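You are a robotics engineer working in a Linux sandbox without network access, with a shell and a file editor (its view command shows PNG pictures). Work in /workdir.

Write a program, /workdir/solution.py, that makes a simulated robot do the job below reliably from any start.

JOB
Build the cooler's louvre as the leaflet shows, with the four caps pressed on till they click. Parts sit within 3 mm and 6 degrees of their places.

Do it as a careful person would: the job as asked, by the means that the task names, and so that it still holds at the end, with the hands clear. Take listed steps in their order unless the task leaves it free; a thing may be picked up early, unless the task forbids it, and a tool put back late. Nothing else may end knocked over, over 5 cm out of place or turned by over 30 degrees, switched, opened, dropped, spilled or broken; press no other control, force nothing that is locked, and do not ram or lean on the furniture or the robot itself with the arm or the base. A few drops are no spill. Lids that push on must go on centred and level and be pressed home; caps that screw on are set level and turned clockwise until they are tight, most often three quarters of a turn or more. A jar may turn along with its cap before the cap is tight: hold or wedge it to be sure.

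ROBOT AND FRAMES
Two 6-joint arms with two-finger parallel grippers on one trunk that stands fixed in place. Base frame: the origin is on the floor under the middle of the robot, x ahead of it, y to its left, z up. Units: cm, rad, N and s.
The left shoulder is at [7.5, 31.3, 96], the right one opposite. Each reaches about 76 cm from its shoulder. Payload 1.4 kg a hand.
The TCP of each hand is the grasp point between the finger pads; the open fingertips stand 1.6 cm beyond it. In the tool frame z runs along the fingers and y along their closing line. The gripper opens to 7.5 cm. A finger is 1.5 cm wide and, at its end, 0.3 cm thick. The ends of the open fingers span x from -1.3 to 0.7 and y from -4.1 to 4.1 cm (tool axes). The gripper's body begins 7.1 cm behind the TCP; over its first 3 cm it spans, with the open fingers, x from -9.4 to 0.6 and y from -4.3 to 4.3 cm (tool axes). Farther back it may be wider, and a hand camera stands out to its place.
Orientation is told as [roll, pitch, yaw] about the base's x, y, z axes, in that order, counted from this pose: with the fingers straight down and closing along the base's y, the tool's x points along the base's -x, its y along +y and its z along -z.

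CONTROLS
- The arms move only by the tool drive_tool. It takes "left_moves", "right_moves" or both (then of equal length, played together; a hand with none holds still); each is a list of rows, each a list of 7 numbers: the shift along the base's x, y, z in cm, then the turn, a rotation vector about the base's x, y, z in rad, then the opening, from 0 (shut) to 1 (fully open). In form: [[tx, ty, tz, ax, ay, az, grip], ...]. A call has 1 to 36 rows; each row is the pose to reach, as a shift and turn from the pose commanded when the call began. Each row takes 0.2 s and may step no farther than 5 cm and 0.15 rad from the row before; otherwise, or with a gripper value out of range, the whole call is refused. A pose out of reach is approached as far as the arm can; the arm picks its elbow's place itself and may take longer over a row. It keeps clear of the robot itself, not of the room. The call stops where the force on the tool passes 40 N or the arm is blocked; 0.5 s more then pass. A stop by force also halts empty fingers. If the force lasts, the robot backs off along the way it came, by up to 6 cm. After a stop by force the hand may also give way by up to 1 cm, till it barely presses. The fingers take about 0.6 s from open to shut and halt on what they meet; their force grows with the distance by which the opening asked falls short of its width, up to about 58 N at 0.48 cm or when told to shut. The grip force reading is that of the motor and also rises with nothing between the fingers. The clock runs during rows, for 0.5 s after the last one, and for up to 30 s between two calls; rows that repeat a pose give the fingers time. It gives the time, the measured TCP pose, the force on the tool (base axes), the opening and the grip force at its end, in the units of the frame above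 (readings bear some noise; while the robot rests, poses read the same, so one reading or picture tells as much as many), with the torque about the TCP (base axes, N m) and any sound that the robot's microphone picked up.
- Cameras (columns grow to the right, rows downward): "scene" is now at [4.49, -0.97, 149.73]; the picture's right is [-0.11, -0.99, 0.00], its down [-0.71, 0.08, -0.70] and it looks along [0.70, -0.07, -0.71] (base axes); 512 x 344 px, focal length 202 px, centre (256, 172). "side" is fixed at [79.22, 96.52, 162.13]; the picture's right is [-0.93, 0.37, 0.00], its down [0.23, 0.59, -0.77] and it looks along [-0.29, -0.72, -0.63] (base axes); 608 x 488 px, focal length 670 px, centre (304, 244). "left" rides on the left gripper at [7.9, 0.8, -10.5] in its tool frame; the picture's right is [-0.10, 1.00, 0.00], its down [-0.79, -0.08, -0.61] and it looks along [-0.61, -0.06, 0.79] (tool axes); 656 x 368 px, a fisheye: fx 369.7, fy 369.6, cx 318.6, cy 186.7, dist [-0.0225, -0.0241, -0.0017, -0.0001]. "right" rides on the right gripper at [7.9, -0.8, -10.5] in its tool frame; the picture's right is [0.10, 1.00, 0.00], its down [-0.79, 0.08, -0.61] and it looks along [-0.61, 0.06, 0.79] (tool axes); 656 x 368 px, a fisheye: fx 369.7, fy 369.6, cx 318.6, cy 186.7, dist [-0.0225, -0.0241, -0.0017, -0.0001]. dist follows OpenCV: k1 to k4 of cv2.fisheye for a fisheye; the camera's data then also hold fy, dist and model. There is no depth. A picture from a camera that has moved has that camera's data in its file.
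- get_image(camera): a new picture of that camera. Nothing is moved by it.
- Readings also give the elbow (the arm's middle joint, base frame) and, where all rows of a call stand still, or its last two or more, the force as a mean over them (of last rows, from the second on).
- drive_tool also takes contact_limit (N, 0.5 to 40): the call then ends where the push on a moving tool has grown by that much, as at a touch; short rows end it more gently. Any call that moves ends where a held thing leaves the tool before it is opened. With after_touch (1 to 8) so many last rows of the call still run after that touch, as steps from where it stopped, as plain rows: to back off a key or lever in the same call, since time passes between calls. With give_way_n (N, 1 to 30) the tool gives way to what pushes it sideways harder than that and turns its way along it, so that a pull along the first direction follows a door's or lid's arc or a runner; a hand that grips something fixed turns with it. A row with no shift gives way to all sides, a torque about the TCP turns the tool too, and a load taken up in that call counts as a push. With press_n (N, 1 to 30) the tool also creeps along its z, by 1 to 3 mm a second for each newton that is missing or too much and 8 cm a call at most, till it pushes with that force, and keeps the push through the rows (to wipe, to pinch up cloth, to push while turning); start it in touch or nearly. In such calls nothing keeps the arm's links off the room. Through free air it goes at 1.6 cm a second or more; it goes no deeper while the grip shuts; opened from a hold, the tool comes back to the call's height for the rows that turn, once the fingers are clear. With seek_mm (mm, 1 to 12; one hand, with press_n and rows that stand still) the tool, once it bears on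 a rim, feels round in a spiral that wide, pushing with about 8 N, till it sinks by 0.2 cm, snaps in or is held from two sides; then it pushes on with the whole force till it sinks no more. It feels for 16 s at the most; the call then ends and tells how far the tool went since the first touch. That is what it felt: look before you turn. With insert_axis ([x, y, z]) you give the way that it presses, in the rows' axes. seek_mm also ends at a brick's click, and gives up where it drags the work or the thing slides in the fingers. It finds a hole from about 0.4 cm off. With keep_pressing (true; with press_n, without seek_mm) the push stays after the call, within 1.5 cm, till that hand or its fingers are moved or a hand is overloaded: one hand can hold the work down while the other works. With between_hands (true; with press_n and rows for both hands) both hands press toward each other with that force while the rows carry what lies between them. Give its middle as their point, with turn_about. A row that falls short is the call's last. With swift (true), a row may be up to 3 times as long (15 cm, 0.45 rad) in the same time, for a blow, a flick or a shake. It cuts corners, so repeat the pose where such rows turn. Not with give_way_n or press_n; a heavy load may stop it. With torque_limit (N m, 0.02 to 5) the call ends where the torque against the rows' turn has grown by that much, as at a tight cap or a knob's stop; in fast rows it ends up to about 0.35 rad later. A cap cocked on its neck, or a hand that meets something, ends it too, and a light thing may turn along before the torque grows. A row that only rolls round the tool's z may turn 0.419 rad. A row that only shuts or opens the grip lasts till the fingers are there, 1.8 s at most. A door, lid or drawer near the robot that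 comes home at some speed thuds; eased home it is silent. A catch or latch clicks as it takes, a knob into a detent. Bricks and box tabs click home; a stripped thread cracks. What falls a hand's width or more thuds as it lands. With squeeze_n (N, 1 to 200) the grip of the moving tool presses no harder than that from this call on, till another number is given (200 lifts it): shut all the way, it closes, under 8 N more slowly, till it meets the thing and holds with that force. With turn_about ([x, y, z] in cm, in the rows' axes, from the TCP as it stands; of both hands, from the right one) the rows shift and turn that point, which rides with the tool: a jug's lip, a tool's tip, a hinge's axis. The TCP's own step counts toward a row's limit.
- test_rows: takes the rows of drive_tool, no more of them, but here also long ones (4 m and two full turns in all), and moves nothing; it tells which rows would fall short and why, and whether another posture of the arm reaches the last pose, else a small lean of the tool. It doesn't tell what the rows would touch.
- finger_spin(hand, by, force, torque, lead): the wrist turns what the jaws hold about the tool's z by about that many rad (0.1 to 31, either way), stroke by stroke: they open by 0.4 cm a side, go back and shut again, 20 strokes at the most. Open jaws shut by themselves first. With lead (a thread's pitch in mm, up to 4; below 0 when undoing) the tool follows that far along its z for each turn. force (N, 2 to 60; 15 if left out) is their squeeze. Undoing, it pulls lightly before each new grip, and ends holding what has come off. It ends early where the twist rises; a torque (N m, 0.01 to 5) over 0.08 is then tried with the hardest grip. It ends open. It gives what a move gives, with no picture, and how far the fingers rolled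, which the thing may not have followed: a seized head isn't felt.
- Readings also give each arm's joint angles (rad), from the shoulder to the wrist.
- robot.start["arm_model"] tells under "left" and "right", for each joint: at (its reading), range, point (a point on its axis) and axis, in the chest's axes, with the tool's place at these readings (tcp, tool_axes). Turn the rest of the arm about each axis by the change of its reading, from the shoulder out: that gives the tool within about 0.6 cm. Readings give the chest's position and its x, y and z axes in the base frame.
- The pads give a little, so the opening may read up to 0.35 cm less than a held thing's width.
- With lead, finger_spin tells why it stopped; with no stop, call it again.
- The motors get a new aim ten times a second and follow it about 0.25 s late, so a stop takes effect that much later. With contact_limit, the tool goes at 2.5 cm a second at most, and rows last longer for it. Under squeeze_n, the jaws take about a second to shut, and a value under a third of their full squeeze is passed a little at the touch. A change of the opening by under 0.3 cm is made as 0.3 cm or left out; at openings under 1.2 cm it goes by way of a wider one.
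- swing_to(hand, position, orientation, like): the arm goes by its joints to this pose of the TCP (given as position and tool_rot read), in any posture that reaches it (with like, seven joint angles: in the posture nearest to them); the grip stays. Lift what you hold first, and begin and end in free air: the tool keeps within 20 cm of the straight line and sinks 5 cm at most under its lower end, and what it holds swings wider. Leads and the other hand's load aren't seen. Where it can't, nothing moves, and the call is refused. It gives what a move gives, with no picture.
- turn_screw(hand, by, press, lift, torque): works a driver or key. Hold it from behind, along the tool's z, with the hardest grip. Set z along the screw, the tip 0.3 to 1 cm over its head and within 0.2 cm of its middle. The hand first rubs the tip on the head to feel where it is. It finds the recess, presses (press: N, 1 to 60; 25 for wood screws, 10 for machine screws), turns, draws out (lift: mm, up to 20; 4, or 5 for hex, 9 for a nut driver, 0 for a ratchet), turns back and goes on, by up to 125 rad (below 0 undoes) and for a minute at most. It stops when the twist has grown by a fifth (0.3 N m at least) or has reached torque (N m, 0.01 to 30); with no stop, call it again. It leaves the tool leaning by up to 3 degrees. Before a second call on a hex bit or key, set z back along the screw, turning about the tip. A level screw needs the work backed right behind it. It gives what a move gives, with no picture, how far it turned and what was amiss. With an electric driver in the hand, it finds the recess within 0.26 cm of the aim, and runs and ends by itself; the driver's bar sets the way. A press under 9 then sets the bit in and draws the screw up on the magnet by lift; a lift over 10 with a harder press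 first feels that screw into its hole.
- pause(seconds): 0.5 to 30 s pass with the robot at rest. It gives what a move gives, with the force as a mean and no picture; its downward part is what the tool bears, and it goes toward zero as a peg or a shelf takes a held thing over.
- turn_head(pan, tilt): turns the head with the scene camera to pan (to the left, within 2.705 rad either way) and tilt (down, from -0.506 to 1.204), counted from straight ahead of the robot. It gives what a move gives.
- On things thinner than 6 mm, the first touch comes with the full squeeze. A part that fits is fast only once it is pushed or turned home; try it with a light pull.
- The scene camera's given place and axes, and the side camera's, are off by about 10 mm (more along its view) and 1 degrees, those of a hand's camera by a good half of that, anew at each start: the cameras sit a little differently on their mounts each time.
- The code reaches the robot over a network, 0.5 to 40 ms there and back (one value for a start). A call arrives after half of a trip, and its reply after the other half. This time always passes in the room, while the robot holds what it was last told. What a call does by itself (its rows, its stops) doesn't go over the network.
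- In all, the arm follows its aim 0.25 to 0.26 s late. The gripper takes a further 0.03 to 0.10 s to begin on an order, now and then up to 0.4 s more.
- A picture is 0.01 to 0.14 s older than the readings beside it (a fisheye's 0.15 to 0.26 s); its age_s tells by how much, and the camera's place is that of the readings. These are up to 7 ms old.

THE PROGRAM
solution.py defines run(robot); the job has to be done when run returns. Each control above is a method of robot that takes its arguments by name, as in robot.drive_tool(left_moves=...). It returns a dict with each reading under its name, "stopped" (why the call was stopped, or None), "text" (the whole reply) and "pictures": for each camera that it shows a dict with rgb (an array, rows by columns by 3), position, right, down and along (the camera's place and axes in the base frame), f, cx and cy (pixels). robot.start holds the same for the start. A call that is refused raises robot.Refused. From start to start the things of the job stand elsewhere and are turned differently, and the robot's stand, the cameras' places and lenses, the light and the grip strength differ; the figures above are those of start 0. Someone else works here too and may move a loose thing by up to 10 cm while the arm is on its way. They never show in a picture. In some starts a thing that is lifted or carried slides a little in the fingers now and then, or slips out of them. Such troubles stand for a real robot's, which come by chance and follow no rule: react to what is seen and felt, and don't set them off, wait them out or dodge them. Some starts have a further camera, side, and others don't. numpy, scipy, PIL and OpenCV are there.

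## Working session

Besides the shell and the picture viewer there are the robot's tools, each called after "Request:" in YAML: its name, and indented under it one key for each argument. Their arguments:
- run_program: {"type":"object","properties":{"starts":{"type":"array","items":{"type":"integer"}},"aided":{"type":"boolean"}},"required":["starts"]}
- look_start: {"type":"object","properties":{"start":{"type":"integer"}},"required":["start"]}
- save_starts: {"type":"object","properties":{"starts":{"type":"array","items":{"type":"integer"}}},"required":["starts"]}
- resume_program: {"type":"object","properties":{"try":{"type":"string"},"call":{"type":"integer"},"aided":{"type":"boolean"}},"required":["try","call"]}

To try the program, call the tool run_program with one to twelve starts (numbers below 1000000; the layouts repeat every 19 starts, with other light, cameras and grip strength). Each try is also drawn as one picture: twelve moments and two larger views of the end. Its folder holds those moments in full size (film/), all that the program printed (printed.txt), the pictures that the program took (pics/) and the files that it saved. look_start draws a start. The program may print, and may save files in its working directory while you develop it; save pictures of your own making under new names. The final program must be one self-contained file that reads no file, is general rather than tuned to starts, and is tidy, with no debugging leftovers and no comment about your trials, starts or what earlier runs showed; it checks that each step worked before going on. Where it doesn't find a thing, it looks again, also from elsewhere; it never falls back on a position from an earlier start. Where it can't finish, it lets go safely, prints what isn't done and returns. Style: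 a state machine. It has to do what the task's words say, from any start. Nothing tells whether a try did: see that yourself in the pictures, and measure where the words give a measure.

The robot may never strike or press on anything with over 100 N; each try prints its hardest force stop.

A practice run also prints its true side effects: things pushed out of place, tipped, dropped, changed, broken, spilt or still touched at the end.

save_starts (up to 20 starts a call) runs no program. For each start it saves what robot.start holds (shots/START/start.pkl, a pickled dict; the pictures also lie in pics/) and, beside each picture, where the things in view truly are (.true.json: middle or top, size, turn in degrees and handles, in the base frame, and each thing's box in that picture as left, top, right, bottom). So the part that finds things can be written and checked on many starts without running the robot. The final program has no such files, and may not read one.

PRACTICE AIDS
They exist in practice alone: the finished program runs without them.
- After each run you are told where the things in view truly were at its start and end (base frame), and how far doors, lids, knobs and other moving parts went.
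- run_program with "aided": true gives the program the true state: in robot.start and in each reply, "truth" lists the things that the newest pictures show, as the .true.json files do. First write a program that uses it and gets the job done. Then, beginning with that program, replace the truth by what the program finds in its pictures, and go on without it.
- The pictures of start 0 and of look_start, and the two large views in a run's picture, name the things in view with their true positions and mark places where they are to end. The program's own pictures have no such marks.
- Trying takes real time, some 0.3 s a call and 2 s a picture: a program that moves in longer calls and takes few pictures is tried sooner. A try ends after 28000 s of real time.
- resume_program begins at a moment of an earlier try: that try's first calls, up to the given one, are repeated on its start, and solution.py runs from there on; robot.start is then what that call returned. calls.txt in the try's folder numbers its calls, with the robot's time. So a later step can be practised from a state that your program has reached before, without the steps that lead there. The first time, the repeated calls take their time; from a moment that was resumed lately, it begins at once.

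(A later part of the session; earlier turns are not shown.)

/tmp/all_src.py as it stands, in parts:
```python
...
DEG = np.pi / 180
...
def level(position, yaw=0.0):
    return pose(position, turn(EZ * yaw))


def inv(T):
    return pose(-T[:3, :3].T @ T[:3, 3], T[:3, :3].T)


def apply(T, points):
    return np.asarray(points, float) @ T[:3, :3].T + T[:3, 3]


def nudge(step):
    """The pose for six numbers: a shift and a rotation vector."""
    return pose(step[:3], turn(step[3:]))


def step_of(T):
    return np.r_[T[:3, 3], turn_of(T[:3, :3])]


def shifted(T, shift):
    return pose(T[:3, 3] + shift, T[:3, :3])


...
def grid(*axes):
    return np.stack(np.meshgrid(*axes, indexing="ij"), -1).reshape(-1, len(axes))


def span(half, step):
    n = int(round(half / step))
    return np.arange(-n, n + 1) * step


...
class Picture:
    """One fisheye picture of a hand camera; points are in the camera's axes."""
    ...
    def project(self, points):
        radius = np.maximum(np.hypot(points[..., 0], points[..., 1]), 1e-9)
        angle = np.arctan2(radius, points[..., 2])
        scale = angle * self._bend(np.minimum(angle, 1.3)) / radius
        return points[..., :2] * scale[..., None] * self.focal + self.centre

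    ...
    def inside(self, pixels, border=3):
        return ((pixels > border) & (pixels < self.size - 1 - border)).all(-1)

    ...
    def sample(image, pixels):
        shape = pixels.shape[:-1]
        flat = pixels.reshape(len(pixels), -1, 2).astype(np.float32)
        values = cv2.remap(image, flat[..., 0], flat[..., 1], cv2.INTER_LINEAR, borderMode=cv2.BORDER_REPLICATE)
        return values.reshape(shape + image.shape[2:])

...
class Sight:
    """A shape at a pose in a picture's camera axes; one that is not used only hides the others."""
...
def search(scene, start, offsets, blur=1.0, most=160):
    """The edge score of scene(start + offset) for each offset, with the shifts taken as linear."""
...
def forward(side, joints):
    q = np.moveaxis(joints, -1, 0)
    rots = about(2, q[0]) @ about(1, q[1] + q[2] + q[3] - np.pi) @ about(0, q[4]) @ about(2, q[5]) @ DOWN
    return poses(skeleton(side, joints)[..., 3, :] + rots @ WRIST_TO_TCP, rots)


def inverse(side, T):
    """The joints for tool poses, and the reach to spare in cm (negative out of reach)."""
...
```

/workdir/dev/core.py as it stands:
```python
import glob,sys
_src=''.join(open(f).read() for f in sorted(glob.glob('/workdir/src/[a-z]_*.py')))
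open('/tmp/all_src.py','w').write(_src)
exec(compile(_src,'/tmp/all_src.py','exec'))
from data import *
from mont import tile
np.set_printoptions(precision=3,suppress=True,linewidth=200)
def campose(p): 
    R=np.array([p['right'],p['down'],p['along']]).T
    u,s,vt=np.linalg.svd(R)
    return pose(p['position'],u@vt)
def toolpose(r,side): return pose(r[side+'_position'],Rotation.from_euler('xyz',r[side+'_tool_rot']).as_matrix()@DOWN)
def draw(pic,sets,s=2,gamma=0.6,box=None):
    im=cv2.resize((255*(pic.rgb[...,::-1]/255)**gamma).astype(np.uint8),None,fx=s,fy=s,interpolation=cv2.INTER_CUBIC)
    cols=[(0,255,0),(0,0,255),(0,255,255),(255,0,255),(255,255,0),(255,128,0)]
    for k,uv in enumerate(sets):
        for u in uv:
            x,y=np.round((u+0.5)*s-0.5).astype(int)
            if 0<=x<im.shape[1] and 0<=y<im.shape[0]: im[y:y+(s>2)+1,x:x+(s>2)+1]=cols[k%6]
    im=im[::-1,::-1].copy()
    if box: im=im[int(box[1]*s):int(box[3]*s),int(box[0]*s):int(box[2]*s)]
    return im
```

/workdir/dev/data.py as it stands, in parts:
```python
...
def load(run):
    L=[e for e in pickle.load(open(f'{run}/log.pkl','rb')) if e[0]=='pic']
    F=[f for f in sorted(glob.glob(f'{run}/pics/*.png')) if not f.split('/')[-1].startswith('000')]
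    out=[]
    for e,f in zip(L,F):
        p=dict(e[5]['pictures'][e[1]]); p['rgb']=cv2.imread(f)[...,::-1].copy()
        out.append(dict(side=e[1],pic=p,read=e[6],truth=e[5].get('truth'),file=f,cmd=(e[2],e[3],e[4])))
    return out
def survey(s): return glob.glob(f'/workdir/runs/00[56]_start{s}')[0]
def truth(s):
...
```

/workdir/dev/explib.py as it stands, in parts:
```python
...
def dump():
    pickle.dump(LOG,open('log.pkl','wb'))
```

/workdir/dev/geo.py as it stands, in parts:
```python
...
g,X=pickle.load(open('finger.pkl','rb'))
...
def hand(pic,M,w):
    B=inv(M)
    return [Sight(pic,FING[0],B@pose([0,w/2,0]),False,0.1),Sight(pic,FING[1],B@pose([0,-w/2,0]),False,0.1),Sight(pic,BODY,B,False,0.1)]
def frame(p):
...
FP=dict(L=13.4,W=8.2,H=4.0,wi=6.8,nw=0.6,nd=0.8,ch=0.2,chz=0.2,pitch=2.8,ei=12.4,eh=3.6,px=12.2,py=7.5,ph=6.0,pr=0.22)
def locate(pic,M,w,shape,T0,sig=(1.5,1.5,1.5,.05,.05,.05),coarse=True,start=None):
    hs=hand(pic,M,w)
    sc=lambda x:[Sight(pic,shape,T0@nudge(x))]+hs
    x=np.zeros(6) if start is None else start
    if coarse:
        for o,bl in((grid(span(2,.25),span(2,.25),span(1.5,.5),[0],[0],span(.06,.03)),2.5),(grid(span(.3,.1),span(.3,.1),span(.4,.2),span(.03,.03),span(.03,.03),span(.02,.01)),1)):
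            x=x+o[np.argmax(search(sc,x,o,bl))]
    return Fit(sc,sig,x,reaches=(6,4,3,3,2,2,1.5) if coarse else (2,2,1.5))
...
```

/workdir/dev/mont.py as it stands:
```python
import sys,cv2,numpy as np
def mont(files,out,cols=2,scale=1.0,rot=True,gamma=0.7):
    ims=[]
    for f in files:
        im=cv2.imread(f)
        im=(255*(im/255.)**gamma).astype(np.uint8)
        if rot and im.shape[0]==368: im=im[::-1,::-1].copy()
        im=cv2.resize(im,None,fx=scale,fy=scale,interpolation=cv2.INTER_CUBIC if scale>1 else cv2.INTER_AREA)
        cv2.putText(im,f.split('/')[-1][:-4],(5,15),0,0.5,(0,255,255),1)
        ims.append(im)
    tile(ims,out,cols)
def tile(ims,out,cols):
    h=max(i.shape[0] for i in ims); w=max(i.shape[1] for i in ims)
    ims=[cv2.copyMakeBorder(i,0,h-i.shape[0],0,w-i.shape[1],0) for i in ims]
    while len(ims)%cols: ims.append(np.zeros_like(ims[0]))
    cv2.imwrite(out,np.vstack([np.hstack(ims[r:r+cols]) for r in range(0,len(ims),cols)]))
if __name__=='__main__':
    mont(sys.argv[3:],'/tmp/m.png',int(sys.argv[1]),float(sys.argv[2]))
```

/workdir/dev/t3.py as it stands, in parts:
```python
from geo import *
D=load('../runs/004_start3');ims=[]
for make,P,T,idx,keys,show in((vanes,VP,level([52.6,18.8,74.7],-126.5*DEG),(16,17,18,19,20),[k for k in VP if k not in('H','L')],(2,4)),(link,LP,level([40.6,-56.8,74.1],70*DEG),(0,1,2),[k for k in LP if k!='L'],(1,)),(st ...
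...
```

View /tmp/m.png

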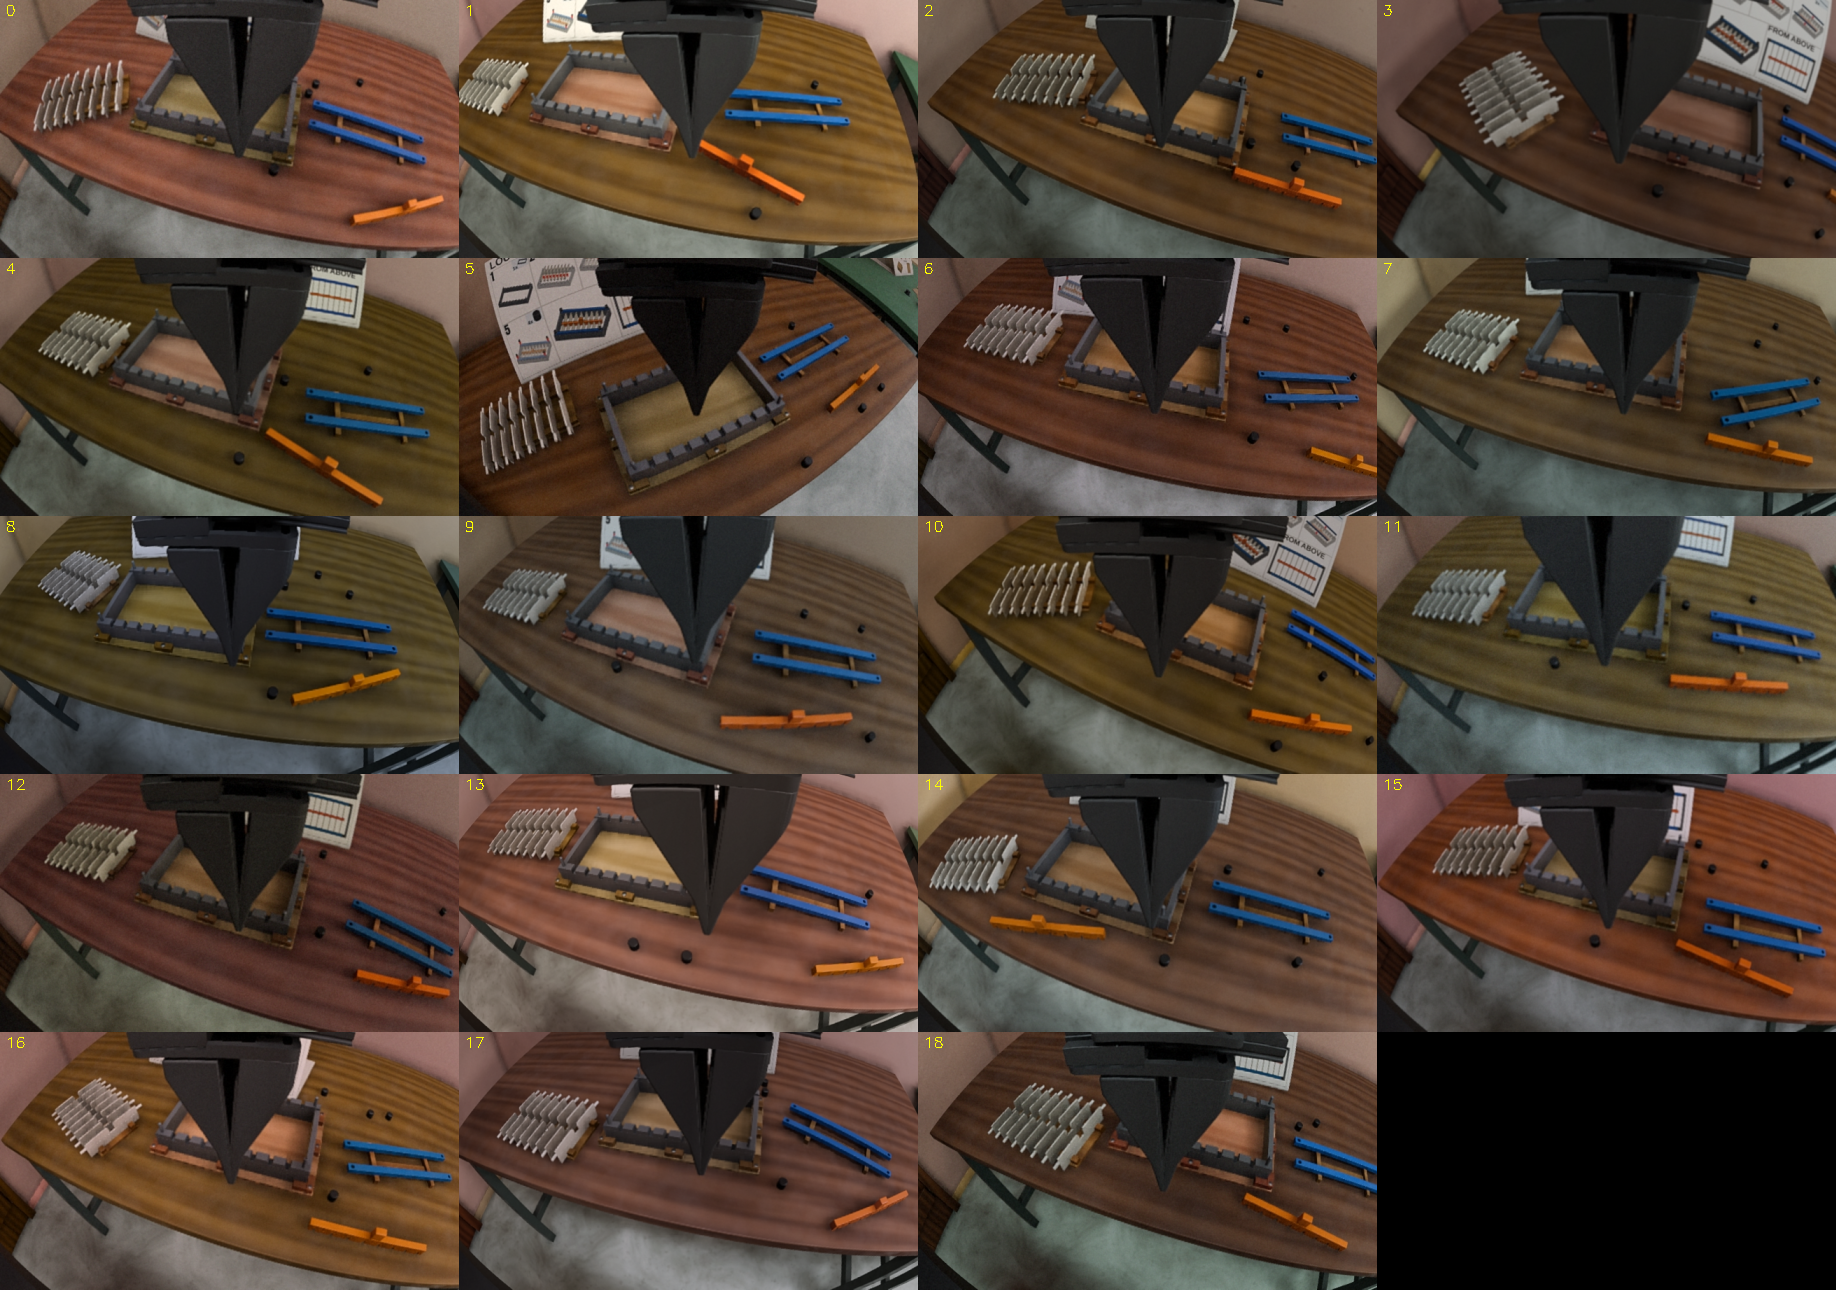

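```bash
cd /workdir/dev; cat > t6.py <<'E'
from geo import *
from scipy.optimize import least_squares
print(g)
FP.update(H=3.9,nw=0.62,eh=3.5,ph=5.95,pr=0.28)
FR=frame(FP)
NOM={'left':nudge([7.985,0.698,-10.452,-0.496,-0.548,1.602]),'right':nudge([7.868,-0.822,-10.441,-0.533,-0.484,1.415])}
out={}
for s in range(19):
    t=truth(s)['louvre frame'][0]; TF=level([*t['centre'][:2],t['foot_top_z'][0]],t['yaw']*DEG)
    D=load(survey(s))+(load('../runs/004_start3') if s==3 else [])
    for d in D:
        side=d['side']; M=NOM[side]@nudge(X[2*s+(side=='right')]); T=toolpose(d['read'],side); pic=Picture(d['pic']); w=d['read'][side+'_width']
        best=None
        for roll in (-.08,-.04,0,.04,.08):
            q=inverse(side,T)[0]; q[5]+=roll
            sc=lambda x:[Sight(pic,FR,inv(forward(side,q)@M)@TF@nudge(x))]+hand(pic,M,w)
            o=grid(span(2.1,.3),span(2.1,.3),span(1,.5),[0],[0],[0]); v=search(sc,np.zeros(6),o,2.5)
            if best is None or v.max()>best[0]: best=(v.max(),sc(o[v.argmax()])[0].T)
        f=locate(pic,M,w,FR,best[1])
        if f.count[0]>250 and f.quality>0.55: out.setdefault((s,side),[]).append((inverse(side,T)[0],TF@inv(f.sights[0].T)@inv(M),f.quality))
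    print(s,[len(out.get((s,k),[])) for k in NOM],end=' ')
pickle.dump(out,open('/tmp/arm.pkl','wb'))
E
time python3 t6.py; cat > t7.py <<'E'
from core import *
from scipy.optimize import least_squares
out=pickle.load(open('/tmp/arm.pkl','rb'))
np.set_printoptions(precision=1)
def model(side,q,p):
    sl=np.cumsum(q[1:4]); a=np.sin(sl)
    d=p[:6].copy(); d[1]+=p[6]*(a[0]+0.7*a[1]+0.2*a[2]-1.2); d[2]+=p[7]*(a[1]+.3*a[2]-1); d[3]+=p[8]*a[2]
    return shifted(forward(side,q+d),p[9:12])@nudge(np.r_[0,0,0,p[12:15]])
sig=np.array([.02,.02,.02,.03,.03,.08,.01,.01,.01,.2,.2,.2,.004,.004,.004]); U=np.array([.1,.1,.1,.006,.006,.006])
P=[];R=[]
for (s,side),obs in out.items():
    f=lambda p:np.concatenate([step_of(inv(model(side,q,p))@T)/U for q,T,_ in obs]+[p/sig])
    r=least_squares(f,np.zeros(15),loss='soft_l1',f_scale=2); res=f(r.x)[:-15].reshape(-1,6)*U
    P.append(r.x);R.append(res)
    if s in(3,): print(s,side,len(obs),r.x[:9]*1000,r.x[9:12]*10,r.x[12:]*1000,res.std(0)*[10,10,10,1e3,1e3,1e3])
P=np.array(P);R=np.vstack(R)
k=np.r_[[1e3]*9,[10]*3,[1e3]*3]
print('mean',P.mean(0)*k);print('std',P.std(0)*k);print('max',np.abs(P).max(0)*k);print('res',R.std(0)*[10,10,10,1e3,1e3,1e3])
E
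python3 t7.py
```

```text
[ 0.677  0.145  0.617 -1.041  2.322 -5.129  2.32  -5.972  0.35  -1.122 -0.002  1.6   -4.976  0.051]
0 [4, 4] 1 [4, 4] 2 [4, 4] 3 [9, 14] 4 [4, 4] 5 [4, 4] 6 [4, 4] 7 [4, 4] 8 [4, 4] 9 [4, 4] 10 [4, 4] 11 [4, 4] 12 [4, 4] 13 [4, 4] 14 [4, 4] 15 [4, 4] 16 [4, 4] 17 [4, 4] 18 [4, 4] 3 left 9 [ -4.2 -11.7  13.1 -20.5  21.4  -4.2   3.7  -0.4   5.3] [-2.4  1.   3.4] [-1.2 -2.1  1.2] [1.1 1.8 1.4 7.6 3.  2.9]
3 right 14 [ -4.5 -13.2  10.5 -14.9  10.7 -31.6   9.7   5.3  13.7] [-3.2 -0.9  1.6] [-1.5 -5.3 -0.7] [1.1 1.4 1.6 6.5 4.  2.7]
mean [ -0.4   3.  -17.   22.7  -0.6  -2.5   8.4   0.6   1.4   0.    0.5   1.2   0.   -3.5  -0. ]
std [13.3  6.4 12.4 26.4 23.  38.1  4.6  0.8  2.6  6.1  3.6  0.6  1.3  1.6  0.4]
max [ 64.9  14.   40.2  78.8  41.9 121.3  21.4   5.3  13.7  13.6  13.2   3.4   2.6   7.2   1.2]
res [2.2 1.2 1.5 6.1 3.9 4.1]
real	1m19.997s
user	2m23.003s
sys	0m4.159s
```

```bash
cd /workdir/dev; cat > t8.py <<'E'
from geo import *
np.set_printoptions(precision=0)
for s in range(19):
    D=load(survey(s)); im=cv2.GaussianBlur(D[3]['pic']['rgb'].astype(np.float32),(0,0),1)
    pic=Picture(D[3]['pic']); C=campose(D[3]['pic']); t=truth(s); z=t['louvre frame'][0]['foot_top_z'][0]-0.6
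    P=np.c_[grid(np.arange(38,70.),np.arange(-40,30.)),np.full(32*70,z)]
    u=pic.project(apply(inv(C),P)); u=u[pic.inside(u)]; tb=np.median(pic.sample(im,u),0)
    L=np.log(im+12); rb=L[...,0]-L[...,2]
    blue=im[rb<np.percentile(rb,0.7)].mean(0); o=im[...,0]-im[...,2]; org=im[o>np.percentile(o,99.8)].mean(0)
    m=im.min(2); wh=im[m>np.percentile(m,99.5)].mean(0)
    print(s,'table',tb,'blue',blue,'orange',org,'white',wh,'finger',im[250:290,290:305].mean((0,1)))
E
python3 t8.py
```

```text
0 table [105.  68.  52.] blue [ 27.  62. 113.] orange [231. 128.  50.] white [171. 159. 153.] finger [44. 41. 40.]
1 table [104.  77.  46.] blue [ 19.  82. 141.] orange [243. 117.  29.] white [253. 247. 231.] finger [55. 54. 52.]
2 table [75. 53. 31.] blue [ 12.  65. 111.] orange [200.  94.  18.] white [144. 140. 129.] finger [27. 26. 25.]
3 table [60. 41. 30.] blue [20. 49. 96.] orange [114.  81.  44.] white [176. 176. 173.] finger [19. 19. 18.]
4 table [65. 51. 27.] blue [ 16.  64. 100.] orange [186. 101.  17.] white [183. 181. 167.] finger [36. 34. 32.]
5 table [79. 53. 36.] blue [ 29.  75. 126.] orange [176.  98.  29.] white [160. 159. 160.] finger [18. 15. 14.]
6 table [75. 46. 31.] blue [ 31.  64. 106.] orange [187. 108.  14.] white [159. 150. 155.] finger [31. 29. 29.]
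7 table [68. 54. 35.] blue [ 10.  75. 119.] orange [174.  95.   9.] white [152. 158. 149.] finger [6. 6. 6.]
8 table [62. 55. 35.] blue [ 10.  56. 105.] orange [177. 106.   3.] white [153. 156. 166.] finger [32. 33. 37.]
9 table [68. 55. 44.] blue [ 17.  61. 104.] orange [180.  95.  36.] white [164. 171. 176.] finger [34. 37. 39.]
10 table [70. 52. 27.] blue [ 15.  53. 112.] orange [193.  95.   5.] white [160. 154. 151.] finger [25. 22. 21.]
11 table [73. 64. 41.] blue [ 23.  61. 113.] orange [188.  97.  25.] white [177. 187. 192.] finger [34. 37. 39.]
12 table [69. 42. 33.] blue [19. 48. 72.] orange [179.  78.  10.] white [168. 158. 143.] finger [29. 26. 22.]
13 table [111.  74.  59.] blue [ 33.  62. 112.] orange [206. 122.  43.] white [183. 171. 166.] finger [15. 13. 11.]
14 table [75. 56. 42.] blue [ 16.  61. 103.] orange [179.  99.  12.] white [164. 163. 160.] finger [39. 39. 39.]
15 table [86. 51. 34.] blue [ 17.  65. 118.] orange [174.  78.  12.] white [189. 175. 180.] finger [38. 35. 37.]
16 table [99. 66. 37.] blue [ 20.  75. 121.] orange [201. 106.  16.] white [198. 175. 171.] finger [48. 42. 41.]
17 table [82. 56. 47.] blue [15. 48. 93.] orange [193. 101.  48.] white [155. 154. 155.] finger [25. 23. 23.]
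18 table [67. 47. 35.] blue [ 18.  74. 131.] orange [188.  99.  16.] white [169. 170. 167.] finger [10. 10. 10.]
```

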